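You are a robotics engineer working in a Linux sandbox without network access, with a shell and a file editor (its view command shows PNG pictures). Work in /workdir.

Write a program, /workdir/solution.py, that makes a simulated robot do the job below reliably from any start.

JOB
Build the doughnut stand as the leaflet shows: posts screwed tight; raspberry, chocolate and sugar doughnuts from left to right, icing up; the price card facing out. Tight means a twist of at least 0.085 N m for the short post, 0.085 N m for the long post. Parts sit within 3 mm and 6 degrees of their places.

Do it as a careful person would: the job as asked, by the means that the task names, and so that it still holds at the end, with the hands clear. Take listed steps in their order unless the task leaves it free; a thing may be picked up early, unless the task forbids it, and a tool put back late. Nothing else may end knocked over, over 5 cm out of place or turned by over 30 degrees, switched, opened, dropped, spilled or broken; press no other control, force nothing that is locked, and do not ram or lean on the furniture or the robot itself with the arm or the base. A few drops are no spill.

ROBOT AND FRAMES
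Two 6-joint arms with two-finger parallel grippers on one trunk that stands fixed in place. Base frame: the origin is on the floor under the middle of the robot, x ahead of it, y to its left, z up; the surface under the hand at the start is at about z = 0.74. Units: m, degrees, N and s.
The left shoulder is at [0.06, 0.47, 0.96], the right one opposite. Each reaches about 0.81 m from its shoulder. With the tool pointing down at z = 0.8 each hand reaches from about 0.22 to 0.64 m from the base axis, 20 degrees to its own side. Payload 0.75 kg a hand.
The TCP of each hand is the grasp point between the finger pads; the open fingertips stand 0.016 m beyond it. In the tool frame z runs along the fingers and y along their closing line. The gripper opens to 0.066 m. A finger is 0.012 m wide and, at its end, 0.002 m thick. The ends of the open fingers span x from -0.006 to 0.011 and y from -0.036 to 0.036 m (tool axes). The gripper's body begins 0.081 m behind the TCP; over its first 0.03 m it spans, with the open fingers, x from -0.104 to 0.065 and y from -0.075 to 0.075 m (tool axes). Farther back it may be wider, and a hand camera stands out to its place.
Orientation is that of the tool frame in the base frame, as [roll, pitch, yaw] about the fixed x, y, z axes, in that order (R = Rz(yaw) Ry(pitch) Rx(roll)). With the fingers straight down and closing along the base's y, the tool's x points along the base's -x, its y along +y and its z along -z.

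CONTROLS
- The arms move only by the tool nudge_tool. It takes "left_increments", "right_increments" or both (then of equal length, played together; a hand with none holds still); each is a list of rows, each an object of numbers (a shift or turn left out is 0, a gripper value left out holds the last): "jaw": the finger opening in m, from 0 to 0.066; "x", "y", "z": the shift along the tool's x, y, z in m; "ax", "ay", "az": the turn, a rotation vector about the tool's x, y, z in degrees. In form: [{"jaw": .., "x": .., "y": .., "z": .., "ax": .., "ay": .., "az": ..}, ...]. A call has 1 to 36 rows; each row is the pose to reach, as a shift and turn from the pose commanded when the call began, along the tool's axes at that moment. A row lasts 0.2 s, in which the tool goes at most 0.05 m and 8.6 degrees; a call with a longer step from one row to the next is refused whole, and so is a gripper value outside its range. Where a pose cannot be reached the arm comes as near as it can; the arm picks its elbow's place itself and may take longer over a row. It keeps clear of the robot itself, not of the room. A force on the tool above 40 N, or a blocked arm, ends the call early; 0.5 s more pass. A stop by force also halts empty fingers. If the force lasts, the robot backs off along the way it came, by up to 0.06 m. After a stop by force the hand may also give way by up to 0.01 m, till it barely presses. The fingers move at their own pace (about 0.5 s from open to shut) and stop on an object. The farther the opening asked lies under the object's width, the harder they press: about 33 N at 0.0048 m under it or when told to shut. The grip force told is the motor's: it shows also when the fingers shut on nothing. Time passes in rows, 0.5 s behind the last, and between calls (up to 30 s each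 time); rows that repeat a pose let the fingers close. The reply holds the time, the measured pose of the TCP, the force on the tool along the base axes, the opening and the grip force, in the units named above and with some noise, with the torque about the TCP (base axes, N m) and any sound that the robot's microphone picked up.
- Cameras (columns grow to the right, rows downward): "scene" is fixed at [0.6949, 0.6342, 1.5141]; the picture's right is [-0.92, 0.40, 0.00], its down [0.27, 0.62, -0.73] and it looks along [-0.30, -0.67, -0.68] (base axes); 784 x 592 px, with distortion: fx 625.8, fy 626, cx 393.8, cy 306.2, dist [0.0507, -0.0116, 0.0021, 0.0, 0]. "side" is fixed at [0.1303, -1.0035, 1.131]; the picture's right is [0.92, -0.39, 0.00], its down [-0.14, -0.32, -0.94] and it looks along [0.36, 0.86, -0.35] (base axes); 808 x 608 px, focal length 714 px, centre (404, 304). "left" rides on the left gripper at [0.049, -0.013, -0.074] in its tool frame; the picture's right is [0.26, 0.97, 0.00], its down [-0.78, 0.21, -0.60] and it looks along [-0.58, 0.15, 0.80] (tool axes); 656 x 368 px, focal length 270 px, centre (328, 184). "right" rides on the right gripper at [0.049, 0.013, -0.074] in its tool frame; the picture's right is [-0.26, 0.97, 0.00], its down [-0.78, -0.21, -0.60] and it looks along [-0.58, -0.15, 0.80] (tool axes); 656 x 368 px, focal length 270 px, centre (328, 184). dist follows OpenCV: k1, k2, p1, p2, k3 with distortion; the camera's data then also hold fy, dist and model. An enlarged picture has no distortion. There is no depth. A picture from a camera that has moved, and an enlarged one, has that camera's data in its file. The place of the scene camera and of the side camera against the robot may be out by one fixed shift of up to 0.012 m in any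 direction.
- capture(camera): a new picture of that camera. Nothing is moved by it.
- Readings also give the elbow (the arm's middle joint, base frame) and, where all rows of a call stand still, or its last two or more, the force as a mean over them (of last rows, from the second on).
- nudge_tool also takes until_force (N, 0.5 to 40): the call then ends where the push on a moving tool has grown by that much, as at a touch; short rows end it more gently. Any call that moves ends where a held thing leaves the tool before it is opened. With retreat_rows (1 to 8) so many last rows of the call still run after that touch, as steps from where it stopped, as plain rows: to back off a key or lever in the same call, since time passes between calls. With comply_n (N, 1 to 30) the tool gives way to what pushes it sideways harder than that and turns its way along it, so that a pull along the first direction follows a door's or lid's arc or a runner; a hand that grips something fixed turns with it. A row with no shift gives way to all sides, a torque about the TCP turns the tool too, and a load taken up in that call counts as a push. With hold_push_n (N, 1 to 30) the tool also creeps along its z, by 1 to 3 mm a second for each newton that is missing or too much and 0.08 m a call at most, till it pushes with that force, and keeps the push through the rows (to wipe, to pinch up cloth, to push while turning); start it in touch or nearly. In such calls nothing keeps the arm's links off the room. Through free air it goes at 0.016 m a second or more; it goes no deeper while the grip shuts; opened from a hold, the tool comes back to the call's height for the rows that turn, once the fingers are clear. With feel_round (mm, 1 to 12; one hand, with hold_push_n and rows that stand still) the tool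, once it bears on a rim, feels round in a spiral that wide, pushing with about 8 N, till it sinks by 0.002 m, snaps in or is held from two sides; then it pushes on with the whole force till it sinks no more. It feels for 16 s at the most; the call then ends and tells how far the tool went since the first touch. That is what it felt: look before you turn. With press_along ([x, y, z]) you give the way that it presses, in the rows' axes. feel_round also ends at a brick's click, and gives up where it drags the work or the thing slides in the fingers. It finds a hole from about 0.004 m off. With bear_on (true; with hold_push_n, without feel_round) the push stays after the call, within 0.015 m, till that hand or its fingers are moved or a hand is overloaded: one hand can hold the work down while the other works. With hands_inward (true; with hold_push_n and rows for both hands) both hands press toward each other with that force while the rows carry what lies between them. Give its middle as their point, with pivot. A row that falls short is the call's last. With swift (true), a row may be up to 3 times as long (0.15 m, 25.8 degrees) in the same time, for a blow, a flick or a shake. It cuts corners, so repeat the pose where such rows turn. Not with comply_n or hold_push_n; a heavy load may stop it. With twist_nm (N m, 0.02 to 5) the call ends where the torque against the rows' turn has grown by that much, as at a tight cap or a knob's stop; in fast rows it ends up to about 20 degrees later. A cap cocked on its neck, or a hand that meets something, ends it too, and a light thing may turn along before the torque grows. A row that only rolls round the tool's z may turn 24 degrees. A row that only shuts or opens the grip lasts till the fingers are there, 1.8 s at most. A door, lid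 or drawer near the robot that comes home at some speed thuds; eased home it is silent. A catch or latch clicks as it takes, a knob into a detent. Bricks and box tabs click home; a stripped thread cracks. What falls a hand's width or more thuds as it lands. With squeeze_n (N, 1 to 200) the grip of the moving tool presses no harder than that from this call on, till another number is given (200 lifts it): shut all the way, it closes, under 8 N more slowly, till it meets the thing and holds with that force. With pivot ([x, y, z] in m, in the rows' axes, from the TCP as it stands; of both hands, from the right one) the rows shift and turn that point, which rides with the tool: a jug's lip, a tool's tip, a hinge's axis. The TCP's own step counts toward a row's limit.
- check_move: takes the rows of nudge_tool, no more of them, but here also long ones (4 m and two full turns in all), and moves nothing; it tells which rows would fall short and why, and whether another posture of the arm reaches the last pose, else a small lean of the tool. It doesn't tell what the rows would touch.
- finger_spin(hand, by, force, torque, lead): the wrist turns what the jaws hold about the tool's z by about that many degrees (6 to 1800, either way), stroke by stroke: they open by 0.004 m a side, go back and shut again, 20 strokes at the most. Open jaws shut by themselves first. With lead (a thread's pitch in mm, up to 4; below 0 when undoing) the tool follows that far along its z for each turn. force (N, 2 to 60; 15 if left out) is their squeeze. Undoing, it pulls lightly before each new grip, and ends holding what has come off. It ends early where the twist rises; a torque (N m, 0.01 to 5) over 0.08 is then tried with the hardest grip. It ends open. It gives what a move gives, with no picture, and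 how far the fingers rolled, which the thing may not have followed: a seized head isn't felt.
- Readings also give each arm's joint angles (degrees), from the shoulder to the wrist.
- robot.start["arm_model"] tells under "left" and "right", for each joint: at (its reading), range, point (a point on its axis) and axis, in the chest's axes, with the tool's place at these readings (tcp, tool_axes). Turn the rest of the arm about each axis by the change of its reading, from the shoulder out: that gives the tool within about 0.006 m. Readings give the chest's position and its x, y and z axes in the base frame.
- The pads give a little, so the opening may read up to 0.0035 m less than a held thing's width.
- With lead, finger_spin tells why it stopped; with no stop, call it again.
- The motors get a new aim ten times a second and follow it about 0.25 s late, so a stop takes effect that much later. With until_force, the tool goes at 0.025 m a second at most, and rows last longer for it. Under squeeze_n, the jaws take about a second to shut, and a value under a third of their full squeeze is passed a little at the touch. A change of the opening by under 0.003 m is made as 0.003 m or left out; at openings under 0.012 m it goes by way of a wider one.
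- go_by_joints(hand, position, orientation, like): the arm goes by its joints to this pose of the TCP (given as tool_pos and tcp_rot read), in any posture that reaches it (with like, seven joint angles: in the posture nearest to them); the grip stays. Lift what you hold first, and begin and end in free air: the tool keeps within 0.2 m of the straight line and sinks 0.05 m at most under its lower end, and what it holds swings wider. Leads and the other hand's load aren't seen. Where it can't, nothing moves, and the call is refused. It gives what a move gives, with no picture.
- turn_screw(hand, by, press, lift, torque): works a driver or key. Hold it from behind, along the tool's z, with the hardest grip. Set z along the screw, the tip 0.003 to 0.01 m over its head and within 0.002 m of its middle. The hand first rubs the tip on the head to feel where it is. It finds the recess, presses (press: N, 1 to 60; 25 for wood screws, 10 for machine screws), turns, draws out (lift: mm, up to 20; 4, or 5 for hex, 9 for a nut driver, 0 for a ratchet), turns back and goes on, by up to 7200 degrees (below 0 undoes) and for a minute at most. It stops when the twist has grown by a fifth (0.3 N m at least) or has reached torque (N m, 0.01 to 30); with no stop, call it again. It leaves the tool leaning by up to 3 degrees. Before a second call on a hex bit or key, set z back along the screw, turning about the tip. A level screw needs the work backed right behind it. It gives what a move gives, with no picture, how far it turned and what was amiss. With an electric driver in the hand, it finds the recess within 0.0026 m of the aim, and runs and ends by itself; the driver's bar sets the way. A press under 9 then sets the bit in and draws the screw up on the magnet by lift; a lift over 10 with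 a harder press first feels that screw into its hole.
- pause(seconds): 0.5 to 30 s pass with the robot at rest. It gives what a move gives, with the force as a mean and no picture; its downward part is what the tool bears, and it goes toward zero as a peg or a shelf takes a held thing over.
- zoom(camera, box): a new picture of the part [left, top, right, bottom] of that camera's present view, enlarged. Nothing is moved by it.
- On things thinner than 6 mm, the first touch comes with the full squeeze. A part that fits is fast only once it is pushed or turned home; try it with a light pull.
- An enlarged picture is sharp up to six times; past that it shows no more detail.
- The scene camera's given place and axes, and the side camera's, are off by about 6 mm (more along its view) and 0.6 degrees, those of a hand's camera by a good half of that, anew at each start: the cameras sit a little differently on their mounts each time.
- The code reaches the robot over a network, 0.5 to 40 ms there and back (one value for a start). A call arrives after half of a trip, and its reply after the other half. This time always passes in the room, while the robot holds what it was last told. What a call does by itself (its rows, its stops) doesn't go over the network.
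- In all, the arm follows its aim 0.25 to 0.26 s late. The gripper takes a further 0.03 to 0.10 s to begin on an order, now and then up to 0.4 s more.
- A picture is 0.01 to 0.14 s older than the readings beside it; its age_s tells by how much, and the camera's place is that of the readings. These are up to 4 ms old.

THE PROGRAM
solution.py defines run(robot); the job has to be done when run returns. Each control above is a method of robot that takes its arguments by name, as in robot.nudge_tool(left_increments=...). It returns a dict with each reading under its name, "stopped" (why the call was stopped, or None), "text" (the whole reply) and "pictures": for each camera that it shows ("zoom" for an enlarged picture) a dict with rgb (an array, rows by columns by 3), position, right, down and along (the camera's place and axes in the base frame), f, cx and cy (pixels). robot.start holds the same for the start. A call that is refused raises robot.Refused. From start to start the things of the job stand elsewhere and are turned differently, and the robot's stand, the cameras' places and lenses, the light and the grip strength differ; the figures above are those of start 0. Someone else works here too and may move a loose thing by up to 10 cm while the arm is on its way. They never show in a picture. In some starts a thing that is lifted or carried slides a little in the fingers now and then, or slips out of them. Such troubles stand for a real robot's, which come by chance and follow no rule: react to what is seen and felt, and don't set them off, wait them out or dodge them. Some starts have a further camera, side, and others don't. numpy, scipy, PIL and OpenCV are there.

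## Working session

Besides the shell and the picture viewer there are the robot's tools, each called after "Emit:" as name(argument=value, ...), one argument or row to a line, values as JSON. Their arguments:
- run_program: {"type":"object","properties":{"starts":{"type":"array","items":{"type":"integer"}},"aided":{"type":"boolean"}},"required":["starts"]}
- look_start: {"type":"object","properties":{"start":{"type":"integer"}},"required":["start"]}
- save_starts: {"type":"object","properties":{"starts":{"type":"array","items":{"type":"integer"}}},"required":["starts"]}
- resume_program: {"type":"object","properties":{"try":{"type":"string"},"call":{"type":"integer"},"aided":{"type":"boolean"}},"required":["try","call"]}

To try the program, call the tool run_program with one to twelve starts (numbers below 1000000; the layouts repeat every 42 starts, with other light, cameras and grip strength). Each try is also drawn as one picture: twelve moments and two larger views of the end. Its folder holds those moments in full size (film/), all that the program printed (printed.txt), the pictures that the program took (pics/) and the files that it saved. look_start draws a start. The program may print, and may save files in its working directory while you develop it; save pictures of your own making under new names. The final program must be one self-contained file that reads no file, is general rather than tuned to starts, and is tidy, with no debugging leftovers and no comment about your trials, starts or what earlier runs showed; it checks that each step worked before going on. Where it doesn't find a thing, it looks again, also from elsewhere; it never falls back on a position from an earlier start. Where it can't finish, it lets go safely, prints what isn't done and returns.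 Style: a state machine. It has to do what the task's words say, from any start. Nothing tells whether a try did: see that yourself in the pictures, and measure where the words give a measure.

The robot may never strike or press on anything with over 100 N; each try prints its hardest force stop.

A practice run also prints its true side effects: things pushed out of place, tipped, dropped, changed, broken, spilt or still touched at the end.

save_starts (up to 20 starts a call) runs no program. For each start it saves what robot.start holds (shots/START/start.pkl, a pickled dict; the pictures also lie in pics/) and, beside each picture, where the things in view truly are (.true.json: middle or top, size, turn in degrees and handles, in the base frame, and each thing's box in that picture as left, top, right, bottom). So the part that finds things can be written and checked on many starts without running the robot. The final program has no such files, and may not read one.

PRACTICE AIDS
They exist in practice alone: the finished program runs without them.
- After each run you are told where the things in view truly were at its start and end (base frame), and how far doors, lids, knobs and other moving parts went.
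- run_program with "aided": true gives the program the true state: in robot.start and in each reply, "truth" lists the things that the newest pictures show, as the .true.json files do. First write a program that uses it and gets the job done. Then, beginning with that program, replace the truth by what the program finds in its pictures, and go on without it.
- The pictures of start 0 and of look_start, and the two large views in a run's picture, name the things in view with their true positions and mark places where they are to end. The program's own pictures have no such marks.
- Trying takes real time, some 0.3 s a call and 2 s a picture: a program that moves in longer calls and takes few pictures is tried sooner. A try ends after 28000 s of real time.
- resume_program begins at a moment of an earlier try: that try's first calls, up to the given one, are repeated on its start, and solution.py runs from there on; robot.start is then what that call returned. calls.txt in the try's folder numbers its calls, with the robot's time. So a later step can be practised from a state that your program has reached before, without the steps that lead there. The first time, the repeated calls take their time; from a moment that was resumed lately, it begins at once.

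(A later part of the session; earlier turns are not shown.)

Emit:
run_program(
  starts=[14,17,16,24,25,26],
  aided=true,
)

```text
start 14: the program ran to its end; ended at 869 s after 557 calls; force stops 0; side effects: none; picture: runs/035_start14/film.png
truly, at the start (base frame, m): marble stand base middle [0.51, 0.04, 0.762], turned -80.0 degrees; price card middle [0.332, 0.248, 0.775], turned -79.0 degrees; slate disc middle [0.692, 0.286, 0.744], turned 6.0 degrees; mini raspberry doughnut middle [0.485, -0.258, 0.756], turned 86.0 degrees; mini raspberry doughnut middle [0.672, -0.258, 0.756], turned 92.0 degrees; mini raspberry doughnut middle [0.446, -0.504, 0.75], turned 103.0 degrees; slate disc middle [0.456, 0.349, 0.744], turned -122.0 degrees; mini chocolate doughnut middle [0.4, -0.252, 0.756], turned -73.0 degrees; mini chocolate doughnut middle [0.576, -0.179, 0.756], turned -6.0 degrees; mini chocolate doughnut middle [0.563, -0.349, 0.756], turned 61.0 degrees; mini chocolate doughnut middle [0.491, -0.173, 0.756], turned 128.0 degrees; slate disc middle [0.646, 0.132, 0.744], turned -99.0 degrees; mini sugar doughnut middle [0.479, -0.343, 0.756], turned -165.0 degrees; mini sugar doughnut middle [0.667, -0.405, 0.755], turned 96.0 degrees; mini sugar doughnut middle [0.57, -0.264, 0.756], turned -31.0 degrees; short post middle [0.598, 0.325, 0.79], turned -93.0 degrees
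truly, at the end (base frame, m): marble stand base middle [0.442, 0.164, 0.762], turned -100.0 degrees; price card middle [0.332, 0.248, 0.775], turned -79.0 degrees; slate disc middle [0.692, 0.286, 0.744], turned 6.0 degrees; mini raspberry doughnut middle [0.485, -0.258, 0.756], turned 86.0 degrees; mini raspberry doughnut middle [0.672, -0.258, 0.756], turned 92.0 degrees; mini raspberry doughnut middle [0.446, -0.504, 0.75], turned 103.0 degrees; slate disc middle [0.479, 0.244, 0.772], turned -92.0 degrees; mini chocolate doughnut middle [0.4, -0.252, 0.756], turned -73.0 degrees; mini chocolate doughnut middle [0.576, -0.179, 0.756], turned -6.0 degrees; mini chocolate doughnut middle [0.563, -0.349, 0.756], turned 61.0 degrees; mini chocolate doughnut middle [0.491, -0.173, 0.756], turned 128.0 degrees; slate disc middle [0.646, 0.132, 0.744], turned -99.0 degrees; mini sugar doughnut middle [0.479, -0.343, 0.756], turned -165.0 degrees; mini sugar doughnut middle [0.667, -0.405, 0.755], turned 96.0 degrees; mini sugar doughnut middle [0.57, -0.264, 0.756], turned -31.0 degrees; short post middle [0.598, 0.325, 0.79], turned -93.0 degrees
283s Setback in DISCS: a disc is not where it was
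356s Setback in DISCS: a disc is not where it was
429s Setback in DISCS: a disc is not where it was
501s Setback in DISCS: a disc is not where it was
572s Setback in DISCS: a disc is not where it was
646s Setback in DISCS: a disc is not where it was
718s Setback in DISCS: a disc is not where it was
791s Setback in DISCS: a disc is not where it was
864s Setback in DISCS: a disc is not where it was
calls 557 t 869.3 views 217 cpu 51 MB 429

start 17: the program ran to its end; ended at 862 s after 536 calls; force stops 0; side effects: none; picture: runs/035_start17/film.png
truly, at the start (base frame, m): marble stand base middle [0.419, 0.044, 0.762], turned -81.0 degrees; price card middle [0.305, 0.318, 0.775], turned -77.0 degrees; slate disc middle [0.469, 0.344, 0.744], turned -114.0 degrees; mini raspberry doughnut middle [0.403, -0.322, 0.756], turned 102.0 degrees; mini raspberry doughnut middle [0.606, -0.285, 0.756], turned 12.0 degrees; mini raspberry doughnut middle [0.315, -0.452, 0.756], turned 67.0 degrees; slate disc middle [0.599, 0.484, 0.744], turned 54.0 degrees; mini chocolate doughnut middle [0.32, -0.34, 0.756], turned -57.0 degrees; mini chocolate doughnut middle [0.469, -0.222, 0.756], turned 10.0 degrees; mini chocolate doughnut middle [0.503, -0.388, 0.756], turned 77.0 degrees; mini chocolate doughnut middle [0.386, -0.239, 0.756], turned 144.0 degrees; slate disc middle [0.562, 0.06, 0.744], turned -94.0 degrees; mini sugar doughnut middle [0.42, -0.406, 0.756], turned -149.0 degrees; mini sugar doughnut middle [0.635, -0.366, 0.755], turned 12.0 degrees; mini sugar doughnut middle [0.486, -0.305, 0.756], turned -15.0 degrees; short post middle [0.597, 0.312, 0.79], turned -84.0 degrees
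truly, at the end (base frame, m): marble stand base middle [0.392, 0.027, 0.762], turned -86.0 degrees; price card middle [0.305, 0.318, 0.775], turned -77.0 degrees; slate disc middle [0.413, 0.029, 0.772], turned -119.0 degrees; mini raspberry doughnut middle [0.403, -0.322, 0.756], turned 102.0 degrees; mini raspberry doughnut middle [0.606, -0.285, 0.756], turned 12.0 degrees; mini raspberry doughnut middle [0.315, -0.452, 0.756], turned 67.0 degrees; slate disc middle [0.408, 0.113, 0.772], turned -1.0 degrees; mini chocolate doughnut middle [0.32, -0.34, 0.756], turned -57.0 degrees; mini chocolate doughnut middle [0.469, -0.222, 0.756], turned 10.0 degrees; mini chocolate doughnut middle [0.503, -0.388, 0.756], turned 77.0 degrees; mini chocolate doughnut middle [0.386, -0.239, 0.756], turned 144.0 degrees; slate disc middle [0.562, 0.06, 0.744], turned -94.0 degrees; mini sugar doughnut middle [0.42, -0.406, 0.756], turned -149.0 degrees; mini sugar doughnut middle [0.635, -0.366, 0.755], turned 12.0 degrees; mini sugar doughnut middle [0.486, -0.305, 0.756], turned -15.0 degrees; short post middle [0.597, 0.312, 0.79], turned -84.0 degrees
260s Setback in DISCS: a disc is not where it was
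335s Setback in DISCS: a disc is not where it was
409s Setback in DISCS: a disc is not where it was
483s Setback in DISCS: a disc is not where it was
558s Setback in DISCS: a disc is not where it was
633s Setback in DISCS: a disc is not where it was
708s Setback in DISCS: a disc is not where it was
782s Setback in DISCS: a disc is not where it was
856s Setback in DISCS: a disc is not where it was
calls 536 t 862.1 views 214 cpu 48 MB 428

start 16: the program ran to its end; ended at 1897 s after 1223 calls; force stops 0; side effects: none; picture: runs/035_start16/film.png
truly, at the start (base frame, m): marble stand base middle [0.494, -0.027, 0.762], turned -160.0 degrees; price card middle [0.345, 0.389, 0.775], turned -60.0 degrees; slate disc middle [0.457, 0.174, 0.744], turned -19.0 degrees; mini raspberry doughnut middle [0.428, -0.315, 0.756], turned 100.0 degrees; mini raspberry doughnut middle [0.608, -0.271, 0.756], turned 14.0 degrees; mini raspberry doughnut middle [0.301, -0.482, 0.75], turned -1.0 degrees; slate disc middle [0.466, 0.336, 0.744], turned -113.0 degrees; mini chocolate doughnut middle [0.344, -0.33, 0.756], turned -59.0 degrees; mini chocolate doughnut middle [0.496, -0.216, 0.756], turned 8.0 degrees; mini chocolate doughnut middle [0.527, -0.383, 0.756], turned 75.0 degrees; mini chocolate doughnut middle [0.413, -0.231, 0.756], turned 142.0 degrees; slate disc middle [0.339, 0.201, 0.744], turned -54.0 degrees; mini sugar doughnut middle [0.443, -0.398, 0.756], turned -151.0 degrees; mini sugar doughnut middle [0.627, -0.346, 0.756], turned 177.0 degrees; mini sugar doughnut middle [0.511, -0.3, 0.756], turned -17.0 degrees; short post middle [0.601, 0.236, 0.79], turned -81.0 degrees
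truly, at the end (base frame, m): marble stand base middle [0.425, 0.069, 0.762], turned -132.0 degrees; price card middle [0.39, 0.101, 0.791], turned -132.0 degrees; slate disc middle [0.441, 0.055, 0.772], turned -21.0 degrees; mini raspberry doughnut middle [0.498, 0.116, 0.787], turned 69.0 degrees; mini raspberry doughnut middle [0.499, 0.117, 0.829], turned 13.0 degrees; mini raspberry doughnut middle [0.497, 0.119, 0.808], turned 17.0 degrees; slate disc middle [0.384, -0.008, 0.772], turned -96.0 degrees; mini chocolate doughnut middle [0.442, 0.054, 0.808], turned 38.0 degrees; mini chocolate doughnut middle [0.441, 0.055, 0.829], turned 18.0 degrees; mini chocolate doughnut middle [0.441, 0.052, 0.85], turned 131.0 degrees; mini chocolate doughnut middle [0.441, 0.055, 0.787], turned 50.0 degrees; slate disc middle [0.499, 0.118, 0.772], turned -106.0 degrees; mini sugar doughnut middle [0.382, -0.01, 0.808], turned -102.0 degrees; mini sugar doughnut middle [0.384, -0.009, 0.829], turned -134.0 degrees; mini sugar doughnut middle [0.384, -0.007, 0.787], turned 21.0 degrees; short post middle [0.499, 0.117, 0.819], turned -160.0 degrees
319s Setback in PLACE_BASE: the left arm was stopped: stopped in row 2 (left hand): the held thing left the tool; the commanded pose is now the measured one
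calls 1223 t 1897.0 views 207 cpu 73 MB 429

start 24: the program ran to its end; ended at 798 s after 519 calls; force stops 0; side effects: none; picture: runs/035_start24/film.png
truly, at the start (base frame, m): marble stand base middle [0.383, 0.05, 0.762], turned 116.0 degrees; price card middle [0.326, 0.277, 0.775], turned -103.0 degrees; slate disc middle [0.465, 0.483, 0.744], turned -141.0 degrees; mini raspberry doughnut middle [0.404, -0.283, 0.756], turned 90.0 degrees; mini raspberry doughnut middle [0.612, -0.27, 0.756], turned -4.0 degrees; mini raspberry doughnut middle [0.313, -0.423, 0.754], turned 44.0 degrees; slate disc middle [0.57, 0.126, 0.744], turned -152.0 degrees; mini chocolate doughnut middle [0.319, -0.283, 0.756], turned -69.0 degrees; mini chocolate doughnut middle [0.506, -0.198, 0.756], turned -161.0 degrees; mini chocolate doughnut middle [0.489, -0.368, 0.756], turned 65.0 degrees; mini chocolate doughnut middle [0.404, -0.198, 0.756], turned 132.0 degrees; slate disc middle [0.709, 0.328, 0.744], turned 0.0 degrees; mini sugar doughnut middle [0.406, -0.402, 0.756], turned 81.0 degrees; mini sugar doughnut middle [0.606, -0.388, 0.756], turned 79.0 degrees; mini sugar doughnut middle [0.489, -0.283, 0.756], turned -27.0 degrees; short post middle [0.463, 0.328, 0.79], turned -63.0 degrees
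truly, at the end (base frame, m): marble stand base middle [0.383, 0.05, 0.762], turned 116.0 degrees; price card middle [0.326, 0.277, 0.775], turned -103.0 degrees; slate disc middle [0.402, -0.036, 0.772], turned 174.0 degrees; mini raspberry doughnut middle [0.404, -0.283, 0.756], turned 90.0 degrees; mini raspberry doughnut middle [0.612, -0.27, 0.756], turned -4.0 degrees; mini raspberry doughnut middle [0.313, -0.423, 0.754], turned 44.0 degrees; slate disc middle [0.364, 0.04, 0.772], turned -117.0 degrees; mini chocolate doughnut middle [0.319, -0.283, 0.756], turned -69.0 degrees; mini chocolate doughnut middle [0.506, -0.198, 0.756], turned -161.0 degrees; mini chocolate doughnut middle [0.489, -0.368, 0.756], turned 65.0 degrees; mini chocolate doughnut middle [0.404, -0.198, 0.756], turned 132.0 degrees; slate disc middle [0.709, 0.328, 0.744], turned 0.0 degrees; mini sugar doughnut middle [0.406, -0.402, 0.756], turned 81.0 degrees; mini sugar doughnut middle [0.606, -0.388, 0.756], turned 79.0 degrees; mini sugar doughnut middle [0.489, -0.283, 0.756], turned -27.0 degrees; short post middle [0.463, 0.328, 0.79], turned -63.0 degrees
217s Setback in DISCS: a disc is not where it was
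290s Setback in DISCS: a disc is not where it was
362s Setback in DISCS: a disc is not where it was
434s Setback in DISCS: a disc is not where it was
504s Setback in DISCS: a disc is not where it was
578s Setback in DISCS: a disc is not where it was
650s Setback in DISCS: a disc is not where it was
722s Setback in DISCS: a disc is not where it was
794s Setback in DISCS: a disc is not where it was
calls 519 t 797.7 views 215 cpu 47 MB 428

start 25: the program ran to its end; ended at 902 s after 563 calls; force stops 0; side effects: none; picture: runs/035_start25/film.png
truly, at the start (base frame, m): marble stand base middle [0.409, 0.037, 0.762], turned 143.0 degrees; price card middle [0.322, 0.369, 0.775], turned -103.0 degrees; slate disc middle [0.424, 0.354, 0.744], turned 107.0 degrees; mini raspberry doughnut middle [0.388, -0.277, 0.756], turned 89.0 degrees; mini raspberry doughnut middle [0.558, -0.281, 0.756], turned 156.0 degrees; mini raspberry doughnut middle [0.293, -0.382, 0.756], turned 169.0 degrees; slate disc middle [0.647, 0.064, 0.744], turned -173.0 degrees; mini chocolate doughnut middle [0.303, -0.275, 0.756], turned -70.0 degrees; mini chocolate doughnut middle [0.475, -0.194, 0.756], turned -3.0 degrees; mini chocolate doughnut middle [0.471, -0.364, 0.756], turned 64.0 degrees; mini chocolate doughnut middle [0.39, -0.192, 0.756], turned 131.0 degrees; slate disc middle [0.299, 0.235, 0.744], turned -133.0 degrees; mini sugar doughnut middle [0.386, -0.362, 0.756], turned -162.0 degrees; mini sugar doughnut middle [0.658, -0.354, 0.75], turned -174.0 degrees; mini sugar doughnut middle [0.473, -0.279, 0.756], turned -28.0 degrees; short post middle [0.612, 0.321, 0.79], turned -122.0 degrees
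truly, at the end (base frame, m): marble stand base middle [0.379, 0.036, 0.762], turned 131.0 degrees; price card middle [0.322, 0.369, 0.775], turned -103.0 degrees; slate disc middle [0.361, 0.021, 0.772], turned 148.0 degrees; mini raspberry doughnut middle [0.388, -0.277, 0.756], turned 89.0 degrees; mini raspberry doughnut middle [0.558, -0.281, 0.756], turned 156.0 degrees; mini raspberry doughnut middle [0.293, -0.382, 0.756], turned 169.0 degrees; slate disc middle [0.647, 0.064, 0.744], turned -173.0 degrees; mini chocolate doughnut middle [0.303, -0.275, 0.756], turned -70.0 degrees; mini chocolate doughnut middle [0.475, -0.194, 0.756], turned -3.0 degrees; mini chocolate doughnut middle [0.471, -0.364, 0.756], turned 64.0 degrees; mini chocolate doughnut middle [0.39, -0.192, 0.756], turned 131.0 degrees; slate disc middle [0.417, -0.043, 0.772], turned -143.0 degrees; mini sugar doughnut middle [0.386, -0.362, 0.756], turned -162.0 degrees; mini sugar doughnut middle [0.658, -0.354, 0.75], turned -174.0 degrees; mini sugar doughnut middle [0.473, -0.279, 0.756], turned -28.0 degrees; short post middle [0.612, 0.321, 0.79], turned -122.0 degrees
305s Setback in DISCS: a disc is not where it was
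380s Setback in DISCS: a disc is not where it was
453s Setback in DISCS: a disc is not where it was
527s Setback in DISCS: a disc is not where it was
601s Setback in DISCS: a disc is not where it was
674s Setback in DISCS: a disc is not where it was
749s Setback in DISCS: a disc is not where it was
822s Setback in DISCS: a disc is not where it was
897s Setback in DISCS: a disc is not where it was
calls 563 t 902.5 views 219 cpu 50 MB 426

start 26: the program ran to its end; ended at 1471 s after 997 calls; force stops 0; side effects: none; picture: runs/035_start26/film.png
truly, at the start (base frame, m): marble stand base middle [0.449, 0.095, 0.762], turned -5.0 degrees; price card middle [0.446, 0.5, 0.775], turned -55.0 degrees; slate disc middle [0.609, 0.625, 0.744], turned -82.0 degrees; mini raspberry doughnut middle [0.45, -0.14, 0.756], turned 94.0 degrees; mini raspberry doughnut middle [0.634, -0.143, 0.756], turned -47.0 degrees; mini raspberry doughnut middle [0.371, -0.23, 0.756], turned -132.0 degrees; slate disc middle [0.49, 0.601, 0.744], turned -96.0 degrees; mini chocolate doughnut middle [0.366, -0.145, 0.756], turned -65.0 degrees; mini chocolate doughnut middle [0.53, -0.05, 0.756], turned 2.0 degrees; mini chocolate doughnut middle [0.541, -0.22, 0.756], turned 69.0 degrees; mini chocolate doughnut middle [0.445, -0.055, 0.756], turned 136.0 degrees; slate disc middle [0.448, 0.248, 0.744], turned -146.0 degrees; mini sugar doughnut middle [0.456, -0.225, 0.756], turned -157.0 degrees; mini sugar doughnut middle [0.65, -0.233, 0.756], turned 49.0 degrees; mini sugar doughnut middle [0.535, -0.135, 0.756], turned -23.0 degrees; short post middle [0.623, 0.337, 0.79], turned -77.0 degrees
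truly, at the end (base frame, m): marble stand base middle [0.43, 0.128, 0.762], turned -1.0 degrees; price card middle [0.429, 0.081, 0.791], turned -1.0 degrees; slate disc middle [0.516, 0.148, 0.772], turned 126.0 degrees; mini raspberry doughnut middle [0.346, 0.153, 0.787], turned 121.0 degrees; mini raspberry doughnut middle [0.344, 0.154, 0.829], turned 29.0 degrees; mini raspberry doughnut middle [0.346, 0.153, 0.808], turned -95.0 degrees; slate disc middle [0.346, 0.152, 0.772], turned -167.0 degrees; mini chocolate doughnut middle [0.429, 0.152, 0.808], turned -26.0 degrees; mini chocolate doughnut middle [0.431, 0.151, 0.85], turned 31.0 degrees; mini chocolate doughnut middle [0.432, 0.15, 0.829], turned 103.0 degrees; mini chocolate doughnut middle [0.432, 0.15, 0.787], turned 73.0 degrees; slate disc middle [0.431, 0.15, 0.772], turned 173.0 degrees; mini sugar doughnut middle [0.515, 0.149, 0.787], turned 144.0 degrees; mini sugar doughnut middle [0.517, 0.149, 0.829], turned 24.0 degrees; mini sugar doughnut middle [0.517, 0.149, 0.808], turned -86.0 degrees; short post middle [0.346, 0.152, 0.819], turned -132.0 degrees
calls 997 t 1470.9 views 184 cpu 65 MB 427
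```

```bash
cd /workdir && cat src/10_* src/40_* src/45_* src/58_* src/60_*
```

```text
"""Builds the doughnut stand of the leaflet."""
from enum import Enum, auto

import cv2
import numpy as np
from scipy import ndimage
from scipy.optimize import least_squares
from scipy.spatial.transform import Rotation

# ---------------------------------------------------------------- the parts (m)
TABLE = 0.740
TRAY = TABLE + 0.006
SLAB = np.array([0.270, 0.130, 0.025])
MARBLE = TABLE + 0.028
# Places on the stand: origin in the middle of the marble's top, -y towards the customer.
STUDS = np.array([[-0.085, 0.022, 0.0], [0.0, 0.022, 0.0], [0.085, 0.022, 0.0]])
STUD_HEIGHT = 0.017
SLOT = np.array([0.0, -0.048, 0.0])
BRASS = np.array([0.074, 0.012, 0.011])
DISC_RADIUS, DISC_HEIGHT = 0.029, 0.009
RING_RADIUS, RING_HEIGHT = 0.029, 0.021
POST_RADIUS, FERRULE = 0.007, 0.011
POST_LENGTHS = {"short post": 0.085, "long post": 0.106}
CARD = np.array([0.060, 0.003, 0.046])
RACK, RACK_HOLES, RACK_FLOOR = np.array([0.180, 0.060, 0.030]), (-0.06, 0.0, 0.06), 0.008
HOLDER, HOLDER_FLOOR = np.array([0.076, 0.052, 0.012]), 0.012
LEAFLET, LEAFLET_LEAN = np.array([0.43, 0.30]), 0.25
# What goes on each stud, from left to right as the customer sees it.
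POSTS = ("short post", "long post", "short post")
FLAVOURS, RING_COUNTS = ("raspberry", "chocolate", "sugar"), (3, 4, 3)
PART_COUNTS = {"disc": 3, "short post": 2, "long post": 1, "card": 1, **dict(zip(FLAVOURS, RING_COUNTS))}
UP = np.array([0.0, 0.0, 1.0])


class Setback(Exception):
    """A step did not work out; the state machine looks again and repeats it."""


# ---------------------------------------------------------------- pictures
TABLE_TINT = np.array([-0.16, -0.08])   # log(red / green) and log(blue / green) of the table in white light


def picture_pose(picture):
    u, _, v = np.linalg.svd(np.array([picture["right"], picture["down"], picture["along"]], float).T)
    return pose(picture["position"], u @ v)


def ramp(values, zero, one):
    return np.clip((values - zero) / (one - zero), 0.0, 1.0)


class View:
    """A picture of a hand's camera, with that camera's pose and colour ratings for each pixel."""

    def __init__(self, picture, arm):
        self.rgb = np.asarray(picture["rgb"])
        self.focal = picture["f"]
        self.centre = np.array([picture["cx"], picture["cy"]]) - 0.5
        self.arm, self.q, self.opening = arm, arm.q.copy(), arm.opening
        self.smooth = cv2.GaussianBlur(self.rgb.astype(np.float32), (0, 0), 0.8)
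        self.open = self.beside_fingers()
        self.red, self.blue, self.light = self.balance()

    @property
    def pose(self):
        return self.arm.tool_at(self.q) @ self.arm.mount()

    def project(self, points, camera=None):
        local = apply(inverse(self.pose if camera is None else camera), points)
        return local[..., :2] / np.maximum(local[..., 2:], 1e-3) * self.focal + self.centre

    def sample(self, image, pixels):
        pixels = np.clip(pixels, -1e4, 1e4).astype(np.float32)
        return cv2.remap(image, pixels[..., 0], pixels[..., 1], cv2.INTER_LINEAR)

    def merit(self):
        """How well each pixel shows the table: near, steep and unhidden counts most."""
        rows, columns = np.indices(self.open.shape, np.float32)
        across, down = (columns - self.centre[0]) / self.focal, (rows - self.centre[1]) / self.focal
        x, y, z, height = self.pose[2]
        steep = np.maximum(-(x * across + y * down + z) / np.sqrt(across ** 2 + down ** 2 + 1), 0.01)
        return (self.open * ramp(steep, 0.35, 0.9) / ((height - TABLE) / steep + 0.1) ** 2).astype(np.float32)

    def beside_fingers(self):
        mask = np.ones(self.rgb.shape[:2], np.uint8)
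        for side in (-1, 1):
            for near, far in zip(FINGER, FINGER[1:]):
                corners = finger_section(near, side, self.opening) + finger_section(far, side, self.opening)
                pixels = self.project(corners, self.arm.mount())
                cv2.fillConvexPoly(mask, cv2.convexHull(np.clip(pixels, -2e4, 2e4).astype(np.int32)), 0)
        margin = int(self.focal * (0.015 if self.arm.errors.any() else 0.06))
        return cv2.erode(mask, np.ones((2 * margin + 1,) * 2, np.uint8)).astype(np.float32)

    def balance(self):
        """The pixels' red and blue tint and their lightness, without the colour cast that the table shows."""
        logs = np.log(self.smooth + 4.0)
        tint = np.stack([logs[..., 0] - logs[..., 1], logs[..., 2] - logs[..., 1]], -1)
        greenish = ((tint.sum(-1) < -0.13) & (np.abs(tint[..., 0] - tint[..., 1] + 0.05) < 0.33) & (tint[..., 0] < 0.04)
                    & (self.smooth[..., 1] > 60) & (self.open > 0))
        known = self.arm.table_tint
        if greenish.mean() > (0.25 if known is not None else 0.02):
            known = np.r_[np.median(tint[greenish], axis=0), np.median(self.smooth[..., 1][greenish])]
        elif known is None:
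            known = np.r_[TABLE_TINT, 130.0]
        self.arm.table_tint = known
        red, blue = np.moveaxis((tint - known[:2] + TABLE_TINT).astype(np.float32), -1, 0)
        return red, blue, self.smooth[..., 1] / np.float32(known[2])

    # ---- ratings from 0 to 1 for each pixel
    @property
    def warmth(self):
        return self.red - self.blue

    @property
    def table(self):
        warmth = self.warmth
        return (ramp(self.red + self.blue, -0.09, -0.15) * ramp(warmth, 0.14, 0.08) * ramp(warmth, -0.38, -0.30)
                * ramp(self.light, 0.25, 0.35))

    @property
    def tray(self):
        return ramp(self.warmth, -0.33, -0.43) * ramp(self.light, 0.15, 0.25)

    @property
    def ground(self):
        return np.maximum(self.table, self.tray)

    @property
    def white(self):
        return ramp(np.abs(self.red + self.blue), 0.14, 0.09) * ramp(np.abs(self.warmth), 0.2, 0.13) * ramp(self.light, 0.6, 0.8)

    @property
    def warm(self):
        return ramp(self.warmth, 0.10, 0.18) * ramp(self.red, -0.04, 0.01)

    @property
    def brass(self):
        return ramp(self.blue, -0.65, -0.85) * ramp(self.red + 0.4 * self.blue, 0.05, -0.05)

    @property
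    def dark(self):
        return ramp(self.light, 0.72, 0.55) * (1 - self.ground) * ramp(self.warmth, 0.25, 0.15)

    @property
    def crimson(self):
        return ramp(self.red, 0.5, 0.8) * ramp(self.blue, -0.15, 0.0) * ramp(self.red + np.log(self.light + 0.01), -0.4, -0.1)


def outline(view, camera, shape, count):
    """Points on the outline of a convex shape, their pixels and the outward normals there."""
    pixels = view.project(shape, camera)
    hull = cv2.convexHull(pixels.astype(np.float32), returnPoints=False)[:, 0]
    after = np.roll(hull, -1)
    edges = pixels[after] - pixels[hull]
    lengths = np.linalg.norm(edges, axis=1) + 1e-9
    ends = np.cumsum(lengths)
    stations = (np.arange(count) + 0.5) / count * ends[-1]
    index = np.searchsorted(ends, stations)
    part = (1 - (ends[index] - stations) / lengths[index])[:, None]
    points = shape[hull[index]] * (1 - part) + shape[after[index]] * part
    normals = edges[index][:, ::-1] * (1, -1) / lengths[index, None]
    placed = view.project(points, camera)
    outward = np.sign(np.sum(normals * (placed - pixels[hull].mean(0)), axis=1))
    return points, placed, normals * outward[:, None]


def find_edges(view, pixels, normals, reach, inside, outside):
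    """Seeks along each normal the step from inside to outside; gives its pixel and whether it is there."""
    band = int(np.clip(view.focal / 45, 6, 14))
    steps = np.arange(-reach - band - 2, reach + band + 2.1, 0.5)
    lines = pixels[:, None] + steps[None, :, None] * normals[:, None]
    within = ndimage.uniform_filter1d(view.sample(inside, lines), band, axis=1)
    without = ndimage.uniform_filter1d(view.sample(outside, lines), band, axis=1)
    shift = band // 2 + 2
    score = np.roll(within, shift, axis=1) * np.roll(without, -shift, axis=1)
    slope = np.linalg.norm(np.gradient(view.sample(view.smooth, lines), axis=1), axis=2)
    slope *= view.sample(view.open, lines) > 0.99
    rating = ramp(score, 0.3, 0.7) * slope * (np.abs(steps) <= reach) * (1 - 0.3 * np.abs(steps) / reach)
    best = np.clip(rating.argmax(1), 1, len(steps) - 2)
    each = np.arange(len(pixels))
    before, peak, after = (slope[each, best + k] for k in (-1, 0, 1))
    fine = np.clip(0.5 * (before - after) / np.minimum(before - 2 * peak + after, -1e-3), -1, 1)
    return pixels + (steps[best] + 0.5 * fine)[:, None] * normals, rating[each, best] > 1.0


def fit_shape(views, shape, guess, spread, rate, reaches, frame=None, count=120, keep=None):
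    """Fits a convex shape's pose to its outlines in the views.

    spread: how far the pose may leave the guess, along and about its own axes (m, degrees).
    rate: gives a view's ratings of the inside and the outside. reaches: search widths (m), wide to narrow.
    frame: gives a view's camera pose in the frame of the fit; the base frame if left out.
    Returns the pose and the share of the outline in view that agrees with it.
    """
    spread, state, support = np.asarray(spread, float), np.zeros(6), 0.0
    cameras = [view.pose if frame is None else frame(view) for view in views]
    ratings = [rate(view) for view in views]
    for reach in reaches:
        placed, found, in_view = guess @ from_twist(state * spread), [], 0
        for view, camera, (inside, outside) in zip(views, cameras, ratings):
            points, pixels, normals = outline(view, inverse(placed) @ camera, shape, count)
            pixel_size = np.linalg.norm(apply(placed, points.mean(0)) - camera[:3, 3]) / view.focal
            hits, good = find_edges(view, pixels, normals, np.clip(reach / pixel_size, 2, 150), inside, outside)
            wanted = view.sample(view.open, pixels[None])[0] > 0.99
            if keep is not None:
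                wanted &= keep(points)
            good &= wanted
            in_view += wanted.sum()
            found.append((view, camera, points[good], hits[good], normals[good] * pixel_size))
        if sum(len(entry[2]) for entry in found) < 10:
            return guess, 0.0
        noise = max(reach / 6, 0.0003)

        def misses(x):
            moved = guess @ from_twist(x * spread)
            return np.concatenate([np.sum((view.project(apply(moved, points), camera) - hits) * scale, axis=1)
                                   for view, camera, points, hits, scale in found])

        def residuals(x):
            scaled = misses(x) / noise
            return np.r_[np.sign(scaled) * np.sqrt(np.log1p(scaled ** 2)), x]

        state = least_squares(residuals, state, method="lm", diff_step=None, max_nfev=120).x
        support = np.sum(np.abs(misses(state)) < max(reach / 2, 0.0008)) / max(in_view, count / 3)
    return guess @ from_twist(state * spread), support


# ---------------------------------------------------------------- the table seen from above
CELL = 0.004
MAP_X, MAP_Y = np.arange(0.12, 0.96, CELL), np.arange(-0.80, 0.80, CELL)
MAP = np.stack(np.meshgrid(MAP_X, MAP_Y, indexing="ij"), -1)


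class Atlas:
    """Views laid over one another on a map of the table."""

    def __init__(self, views):
        self.views, self.merits = views, [view.merit() for view in views]

    def merge(self, images, height):
        """The sum of an image for each view, as they fall on the map at this height."""
        total = np.zeros(MAP.shape[:2], np.float32)
        cells = np.array([[0, CELL, MAP_X[0]], [CELL, 0, MAP_Y[0]], [0, 0, height], [0, 0, 1]])
        for view, merit, image in zip(self.views, self.merits, images):
            lens = np.array([[view.focal, 0, view.centre[0]], [0, view.focal, view.centre[1]], [0, 0, 1]])
            total += cv2.warpPerspective(image * merit, lens @ inverse(view.pose)[:3] @ cells, total.shape[::-1],
                                         flags=cv2.INTER_LINEAR | cv2.WARP_INVERSE_MAP)
        return total

    def coverage(self, height):
        return self.merge([1.0] * len(self.views), height)

    def layer(self, rating, height):
        """The mean of one of the views' ratings, for things at this height."""
        return self.merge((getattr(view, rating) for view in self.views), height) / (self.coverage(height) + 1e-3)

    def nearest(self, place, count):
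        """The views that see this place best."""
        merits = [view.sample(merit, view.project(np.reshape(place, (1, 1, 3)))).sum()
                  for view, merit in zip(self.views, self.merits)]
        return [self.views[k] for k in np.argsort(merits)[::-1][:count]]

    def seen_through(self, point):
        """How many views show the bare table or tray behind this point."""
        return sum(view.sample(view.ground * view.open, view.project(point[None])[None])[0, 0] for view in self.views)


def kernel_grid(half):
    axis = np.arange(-round(half / CELL), round(half / CELL) + 1) * CELL
    return np.stack(np.meshgrid(axis, axis, indexing="ij"), -1)


def box_kernel(size, yaw, half=0.17, offset=(0.0, 0.0)):
    local = kernel_grid(half) @ rot_z(yaw)[:2, :2] - offset
    return np.all(np.abs(local) <= np.asarray(size)[:2] / 2, axis=-1).astype(np.float32)


def border_kernel(size, yaw, half=0.17):
    return box_kernel(size[:2] + 0.05, yaw, half) - box_kernel(size[:2] + 0.016, yaw, half)


def ring_kernel(inner, outer):
    radius = np.linalg.norm(kernel_grid(outer + CELL), axis=-1)
    return (ramp(radius, inner - CELL / 2, inner + CELL / 2) * ramp(radius, outer + CELL / 2, outer - CELL / 2)).astype(np.float32)


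def correlate(layer, kernel):
    return cv2.filter2D(layer.astype(np.float32), -1, kernel / kernel.sum(), borderType=cv2.BORDER_CONSTANT)


def peak_of(score):
    index = np.unravel_index(score.argmax(), score.shape)
    return MAP[index], score[index]


def at_place(layer, places):
    cells = np.rint((np.asarray(places)[..., :2] - MAP[0, 0]) / CELL).astype(int)
    return layer[np.clip(cells[..., 0], 0, len(MAP_X) - 1), np.clip(cells[..., 1], 0, len(MAP_Y) - 1)]


def spot_slab(atlas):
    """Rough pose of the white slab with its brass slot, and a score of the match."""
    white = np.maximum(atlas.layer("white", MARBLE), atlas.layer("brass", MARBLE))
    ground, brass = atlas.layer("ground", MARBLE), atlas.layer("brass", MARBLE + BRASS[2])
    best = (None, 0.0)
    for yaw in range(0, 180, 5):
        shape = (correlate(white - 2 * ground, box_kernel(SLAB, yaw))
                 + 0.5 * correlate(ground - white, border_kernel(SLAB, yaw)))
        for turn in (yaw, yaw - 180):
            slot = correlate(brass, box_kernel(BRASS[:2] + 0.016, turn, 0.09, SLOT[:2]))
            place, score = peak_of(shape * ramp(slot, 0.02, 0.15) + 0.3 * slot)
            if score > best[1]:
                best = (pose(np.r_[place, MARBLE], rot_z(turn)), score)
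    return best


def spot_block(atlas, size, inside, allowed):
    """Pose on the table of a block of this size whose top has the given rating, and a score of the match."""
    ground, best = atlas.layer("ground", TABLE + size[2]), (None, 0.0)
    for yaw in range(-180, 0, 4):
< truncated lines 320-365 >
...="ground"):
    """Discs and doughnuts on a floor of the given rating, as (kind, place, score)."""
    middle, low = floor + 0.015, floor + 0.006
    body, beside = ring_kernel(0.013, 0.025), ring_kernel(0.033, 0.041)
    bare = atlas.layer(backdrop, middle)
    light, crimson, warm = (correlate(atlas.layer(rating, middle + 0.004), body)
                            for rating in ("light", "crimson", "warm"))
    rings = correlate(1 - bare, body) ** 2 * (0.3 + 0.7 * correlate(bare, beside)) * ramp(warm + crimson, 0.3, 0.5)
    discs = (correlate(atlas.layer("dark", low), ring_kernel(0.005, 0.025))
             * (0.3 + 0.7 * correlate(atlas.layer(backdrop, low), beside)))
    score, found = np.maximum(rings, discs) * allowed * (atlas.coverage(middle) > 0.5), []
    while score.max() > 0.5:
        place, peak = peak_of(score)
        kind = "disc" if at_place(discs - rings, place) > 0 else flavour_of(at_place(light, place), at_place(crimson, place))
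        found.append((kind, place, peak))
        score[flat_distance(MAP, place) < 0.045] = 0.0
    return found


def flavour_of(light, crimson):
    return "raspberry" if crimson > 0.08 else "sugar" if light > 0.95 else "chocolate"


# ---------------------------------------------------------------- the loose parts
def post_shape(length):
    """The wooden part of a post, above its brass ferrule."""
    dome = [(POST_RADIUS * np.cos(a), length + POST_RADIUS * (np.sin(a) - 1)) for a in np.radians([0, 20, 40, 60, 80])]
    return lathe([(POST_RADIUS, FERRULE)] + dome, 32)


def rate_disc(view):
    return 1 - np.maximum(view.ground, ramp(view.light, 0.8, 1.1)), 1 - view.dark


def rate_ring(view):
    backdrop = np.maximum(view.ground, view.white)
    return 1 - view.ground, np.maximum(backdrop, view.dark)


def rate_post(view):
    return view.warm * (1 - view.brass) * ramp(view.light, 0.25, 0.4), np.ones_like(view.warm)


def rate_card(view):
    body = ramp(view.light, 0.95, 0.75) * (1 - view.ground) * ramp(view.warmth, 0.25, 0.15)
    width = int(view.focal / 40) | 1
    return cv2.morphologyEx(body, cv2.MORPH_CLOSE, np.ones((width, width), np.uint8)), 1 - body


def rate_rack(view):
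    return view.warm, view.ground


# A disc's wall mirrors the ground, so that only its top face has an outline to go by.
DISC_SHAPE = lathe([(DISC_RADIUS, DISC_HEIGHT - 0.0008), (DISC_RADIUS - 0.0008, DISC_HEIGHT)])
# A doughnut's coating makes its outline sit a little high.
RING_SHAPE = lathe([(0.019 + 0.0095 * np.cos(a), 0.0015 + RING_HEIGHT / 2 * (1 + np.sin(a)))
                    for a in np.radians(np.arange(-90, 91, 15))])
CARD_SHAPE = block(np.r_[-CARD[:2] / 2, 0.0], np.r_[CARD[:2] / 2, CARD[2]])
RACK_SHAPE = block(np.r_[-RACK[:2] / 2, 0.002], np.r_[RACK[:2] / 2, RACK[2]])
# For each kind of part: its shape, its rating, its radius and height, its width in the grip, the squeeze it takes.
KINDS = {"disc": (DISC_SHAPE, rate_disc, DISC_RADIUS, DISC_HEIGHT, (0.053, 0.061), 200),
         "card": (CARD_SHAPE, rate_card, CARD[1] / 2, CARD[2], (0.001, 0.005), 200)}
KINDS.update({name: (RING_SHAPE, rate_ring, RING_RADIUS, RING_HEIGHT, (0.044, 0.060), 3.0) for name in FLAVOURS})
KINDS.update({name: (post_shape(length), rate_post, POST_RADIUS, length, (0.011, 0.016), 200)
              for name, length in POST_LENGTHS.items()})
PAD = 0.008 * UP    # where the pads hold a post or the card, in the tool frame


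class Thing:
    """A part, with its origin in the middle of its foot."""

    def __init__(self, kind, frame):
        self.kind, self.pose = kind, frame
        self.moves = self.setbacks = 0
        self.shape, self.rate, self.radius, self.height, self.grip_range, self.squeeze = KINDS[kind]

    @property
    def place(self):
        return self.pose[:3, 3]

    @property
    def is_round(self):
        return self.kind == "disc" or self.kind in FLAVOURS

    @property
    def open_jaw(self):
        return WIDE_OPEN if self.is_round else 0.036

    @property
    def release_jaw(self):
        return WIDE_OPEN if self.is_round else 2 * self.radius + 0.012

    def obstacle(self):
        half = (CARD[0] / 2 if self.kind == "card" else 0.0, 0.0)
        return prism(self.place, self.place[2] + self.height, half, self.radius, heading(self.pose[:3, 0]))

    def grip_pose(self, rotation):
        """The tool pose with this rotation at which the pads lie on the part."""
        if self.is_round:
            depth, gap = (0.004, 0.002) if self.kind == "disc" else (0.007, 0.003)
            tilt = np.radians(lean(rotation[:, 2]))
            pad, height = FINGERTIP - depth * UP, gap + depth * np.cos(tilt) + 0.0055 * np.sin(tilt)
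        else:
            pad, height = PAD, self.height - (0.008 if self.kind == "card" else 0.012)
        return pose(apply(self.pose, height * UP) - rotation @ pad, rotation)

    def in_grip(self, tool):
        """The part's pose in the tool frame once the pads have centred it and set it square."""
        held = inverse(tool) @ self.pose
        axis, across = held[:3, 2] * (1, 0, 1) / np.hypot(held[0, 2], held[2, 2]), np.array([0.0, np.sign(held[1, 1]), 0.0])
        height = (PAD - held[:3, 3]) @ axis
        return pose(apply(held, height * UP) * (1, 0, 1) - height * axis, np.column_stack([np.cross(across, axis), across, axis]))

    def hull_points(self):
        """A few points all over the part, in its own frame."""
        if self.kind == "card":
            return block(CARD_SHAPE.min(0), CARD_SHAPE.max(0), 0.02)
        return lathe([(self.radius, z) for z in np.linspace(0, self.height, int(self.height / 0.02) + 2)], 10)

    def fit(self, views, guess, spread, reaches, **options):
        return fit_shape(views, self.shape, guess, spread, self.rate, reaches, **options)

    def fit_held(self, view, held):
        """The part's pose in the tool frame and its support; between the pads it can only slide and swing."""
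        shape, swings = apply(held, self.shape) - PAD, (0,)
        if self.kind in FLAVOURS:
            middle = shape.mean(0)
            shape = middle + (shape - middle) * (1.025, (view.opening + 0.0025) / (2 * RING_RADIUS), 1.0)
            spread = (0.0015, 0.0002, 0.0002, 0.03, 0.1, 0.01)
        elif self.kind == "disc":
            spread = (0.003, 0.001, 0.0005, 0.3, 0.6, 0.01)
        else:
            spread, swings = (0.002, 0.0005, 0.001, 1.0, 4.0, 1.0), (0, 6, -6, 12, -12, 18, -18, 26, -26, 34, -34)
        best, best_support = held, 0.0
        for swing in swings:
            found, support = fit_shape([view], shape, pose(PAD, rot_y(swing)), spread, self.rate, (0.006, 0.002, 0.001),
                                       frame=lambda _: view.arm.mount())
            if support > best_support + 0.03:
                best, best_support = found @ pose(-PAD) @ held, support
            if best_support > 0.9:
                break
        return best, best_support


def card_slide(view, held):
    """How far the held card has slid along its length, by the near end of its top edge; its faces only mirror."""
    end, steps = np.sign(held[0, 0]), np.arange(-0.009, 0.009, 0.0001)
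    lines = [[(end * (CARD[0] / 2 + step), y, CARD[2]) for step in steps] for y in (-0.0006, 0.0, 0.0006)]
    light = view.sample(view.light, view.project(apply(held, lines), view.arm.mount())).mean(0)
    rise = ndimage.gaussian_filter1d(np.log(light + 0.15), 4, order=1)
    peaks = (rise >= ndimage.maximum_filter1d(rise, 15)) & (rise > 0.4 * rise.max())
    return end * steps[np.argmax(peaks)]


# ---------------------------------------------------------------- what is known of the table
SURVEY_SPOTS = ((0.33, 0.55), (0.50, 0.58), (0.66, 0.52), (0.68, 0.28), (0.50, 0.32), (0.33, 0.28),
                (0.33, 0.02), (0.50, 0.04), (0.66, 0.02))
BLANKET = prism((0.5, 0.0), 0.875, (2.0, 2.0))              # covers all that stands on the table, but the leaflet
FAR_SIDE = prism((1.11, 0.0), 1.05, (0.5, 1.0), slope=0.3)  # covers the leaflet, wherever it stands


def box_on_table(frame, size):
    return prism(frame[:3, 3], TABLE + size[2], size[:2] / 2, yaw=heading(frame[:3, 0]))


def footprint_gap(places, obstacle):
    """The level distance from places to an obstacle's foot."""
    points = np.concatenate([places[..., :2], np.full(places.shape[:-1] + (1,), TABLE - 1.0)], -1)
    return clearance(points[..., None, :], [np.r_[obstacle[:8], 0.0]])


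class Bench:
    """The table with all that is on it, and how far the stand is built."""

    def __init__(self, arms):
        self.stand, self.things = Stand(arms), []
        self.rack = self.holder = self.leaflet = self.tray = self.margins = None
        self.racked = None                          # the kind of post in each of the rack's holes
        self.card_in_holder = True
        self.built = [[], [], []]                   # the kinds of the parts on each stud, from the bottom up
        self.turns = [0.0, 0.0, 0.0]                # how far each post has been turned
        self.twists = [0.0, 0.0, 0.0]               # the twist that each post was felt to withstand
        self.card_in_slot = False

    def stack_top(self, stud):
        """The height at which the next doughnut comes to lie on this stud."""
        return MARBLE + DISC_HEIGHT + RING_HEIGHT * sum(kind in FLAVOURS for kind in self.built[stud])

    def fixtures(self):
        behind = apply(self.leaflet, (0.1, 0.0, 0.0))
        leaflet = prism(behind, TABLE + LEAFLET[1], (0.1, LEAFLET[0] / 2), yaw=heading(self.leaflet[:3, 0]),
                        slope=LEAFLET_LEAN)
        return [leaflet, box_on_table(self.rack, RACK), box_on_table(self.holder, HOLDER + 0.008 * UP), self.tray]

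    def stand_obstacles(self):
        yaw = heading(self.stand.pose[:3, 0])
        parts = [prism(self.stand.pose[:3, 3], MARBLE, SLAB[:2] / 2, yaw=yaw),
                 prism(self.stand.place(SLOT), MARBLE + (CARD[2] if self.card_in_slot else BRASS[2]),
                       BRASS[:2] / 2, yaw=yaw)]
        for stud, kinds in enumerate(self.built):
            place = self.stand.place(STUDS[stud])
            height = DISC_HEIGHT + POST_LENGTHS[POSTS[stud]] + 0.002 if len(kinds) > 1 else STUD_HEIGHT
            parts.append(prism(place, MARBLE + height, radius=POST_RADIUS if len(kinds) > 1 else 0.003))
            if kinds:
                parts.append(prism(place, self.stack_top(stud), radius=RING_RADIUS))
        return parts

    def obstacles(self, but=(), under=None):
        """All that stands on the table, but the given things and what lies under the given place."""
        if self.holder is None:
            return TRUNK + [BLANKET, FAR_SIDE]
        parts = TRUNK + self.fixtures() + self.stand_obstacles() + [thing.obstacle() for thing in self.things if thing not in but]
        return [part for part in parts if under is None or part[2] > under[2] + 0.002 or footprint_gap(under, part) > -0.002]

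    def floor_at(self, place):
        """The height of what a round part rests on here; half way at the tray's edge."""
        if footprint_gap(np.asarray(place), self.stand_obstacles()[0]) < 0:
            return MARBLE
        return TABLE + (TRAY - TABLE) * ramp(footprint_gap(np.asarray(place), self.tray), 0.024, -0.004)

    def is_flat_at(self, place):
        """Whether a round part lies level here, and not on the edge of the tray or against the base."""
        return not any(-0.008 < footprint_gap(place, edge) < 0.028 for edge in (self.tray, self.stand_obstacles()[0]))

    def loose(self, kind):
        """The surest sightings of a kind, no more of them than are still wanted."""
        wanted = PART_COUNTS[kind] - sum(kinds.count(kind) for kinds in self.built)
        return [thing for thing in self.things if thing.kind == kind][:wanted]

    def rings_wanted(self, stud):
        return RING_COUNTS[stud] - self.built[stud].count(FLAVOURS[stud])

    def take(self, thing):
        """Notes that a part has left its place."""
        self.things.remove(thing)
        if thing.kind == "card":
            self.card_in_holder = False
        for hole, x in enumerate(RACK_HOLES):
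            if flat_distance(apply(self.rack, (x, 0.0, 0.0)), thing.place) < 0.02:
                self.racked[hole] = None

    def read(self, atlas):
        """Finds the fixtures and the loose parts anew."""
        if self.tray is None:
            self.leaflet, self.margins = spot_leaflet(atlas), table_margins(atlas)
        self.tray = spot_tray(atlas)
        slab = self.stand_obstacles()[0]
        allowed = (self.margins > 0) & (footprint_gap(MAP, slab) > 0.01) & (apply(inverse(self.leaflet), np.dstack(
            [MAP, np.zeros(MAP.shape[:2])]))[..., 0] < 0.2)
        self.read_rack(atlas, allowed)
        allowed &= footprint_gap(MAP, box_on_table(self.rack, RACK)) > 0.012
        sightings = spot_round_things(atlas, allowed)
        self.read_holder(atlas, allowed, sightings)
        holder = box_on_table(self.holder, HOLDER)
        self.things = [thing for thing in self.things if thing.kind in POSTS and thing.moves]
        self.things += [Thing(kind, pose(np.r_[place, self.floor_at(place)])) for kind, place, _ in sightings
                        if footprint_gap(place, holder) > 0.012]
        self.things += [Thing(kind, self.rack @ pose((x, 0.0, RACK_FLOOR)))
                        for kind, x in zip(self.racked, RACK_HOLES) if kind]
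        if self.card_in_holder:
            self.things.append(Thing("card", self.holder @ pose((0.0, 0.0, HOLDER_FLOOR))))

    def read_rack(self, atlas, allowed):
        guess, score = spot_block(atlas, RACK, atlas.layer("warm", TABLE + RACK[2]), allowed)
        if score < 0.55:
            raise Setback("the rack of posts is not in sight")
        if self.rack is not None and guess[:3, 0] @ self.rack[:3, 0] < 0:
            guess = guess @ pose(rotation=rot_z(180))
        self.rack = fit_shape(atlas.nearest(guess[:3, 3], 6), RACK_SHAPE, guess, (0.01, 0.01, 0.0002, 0.01, 0.01, 4),
                              rate_rack, (0.012, 0.005, 0.003))[0]
        if self.racked is None:
            above = RACK_FLOOR + np.mean(list(POST_LENGTHS.values()))
            tallest = np.argmin([atlas.seen_through(apply(self.rack, (x, 0.0, above))) for x in RACK_HOLES])
            self.racked = ["long post" if hole == tallest else "short post" for hole in range(3)]

    def read_holder(self, atlas, allowed, sightings):
        likely = allowed * (1.0 if self.holder is None else flat_distance(MAP, self.holder[:3, 3]) < 0.13)
        for _, place, score in sightings:
            likely = likely * (1 - 0.5 * ramp(score, 0.8, 0.9) * (flat_distance(MAP, place) < 0.04))
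        height = TABLE + HOLDER[2]
        wood = np.maximum(atlas.layer("warm", height), 0.8 * (1 - atlas.layer("ground", height)))
        holder, score = spot_block(atlas, HOLDER, wood, likely)
        if score > 0.55:
            self.holder = holder
        elif self.holder is None:
            raise Setback("the card's holder is not in sight")
```

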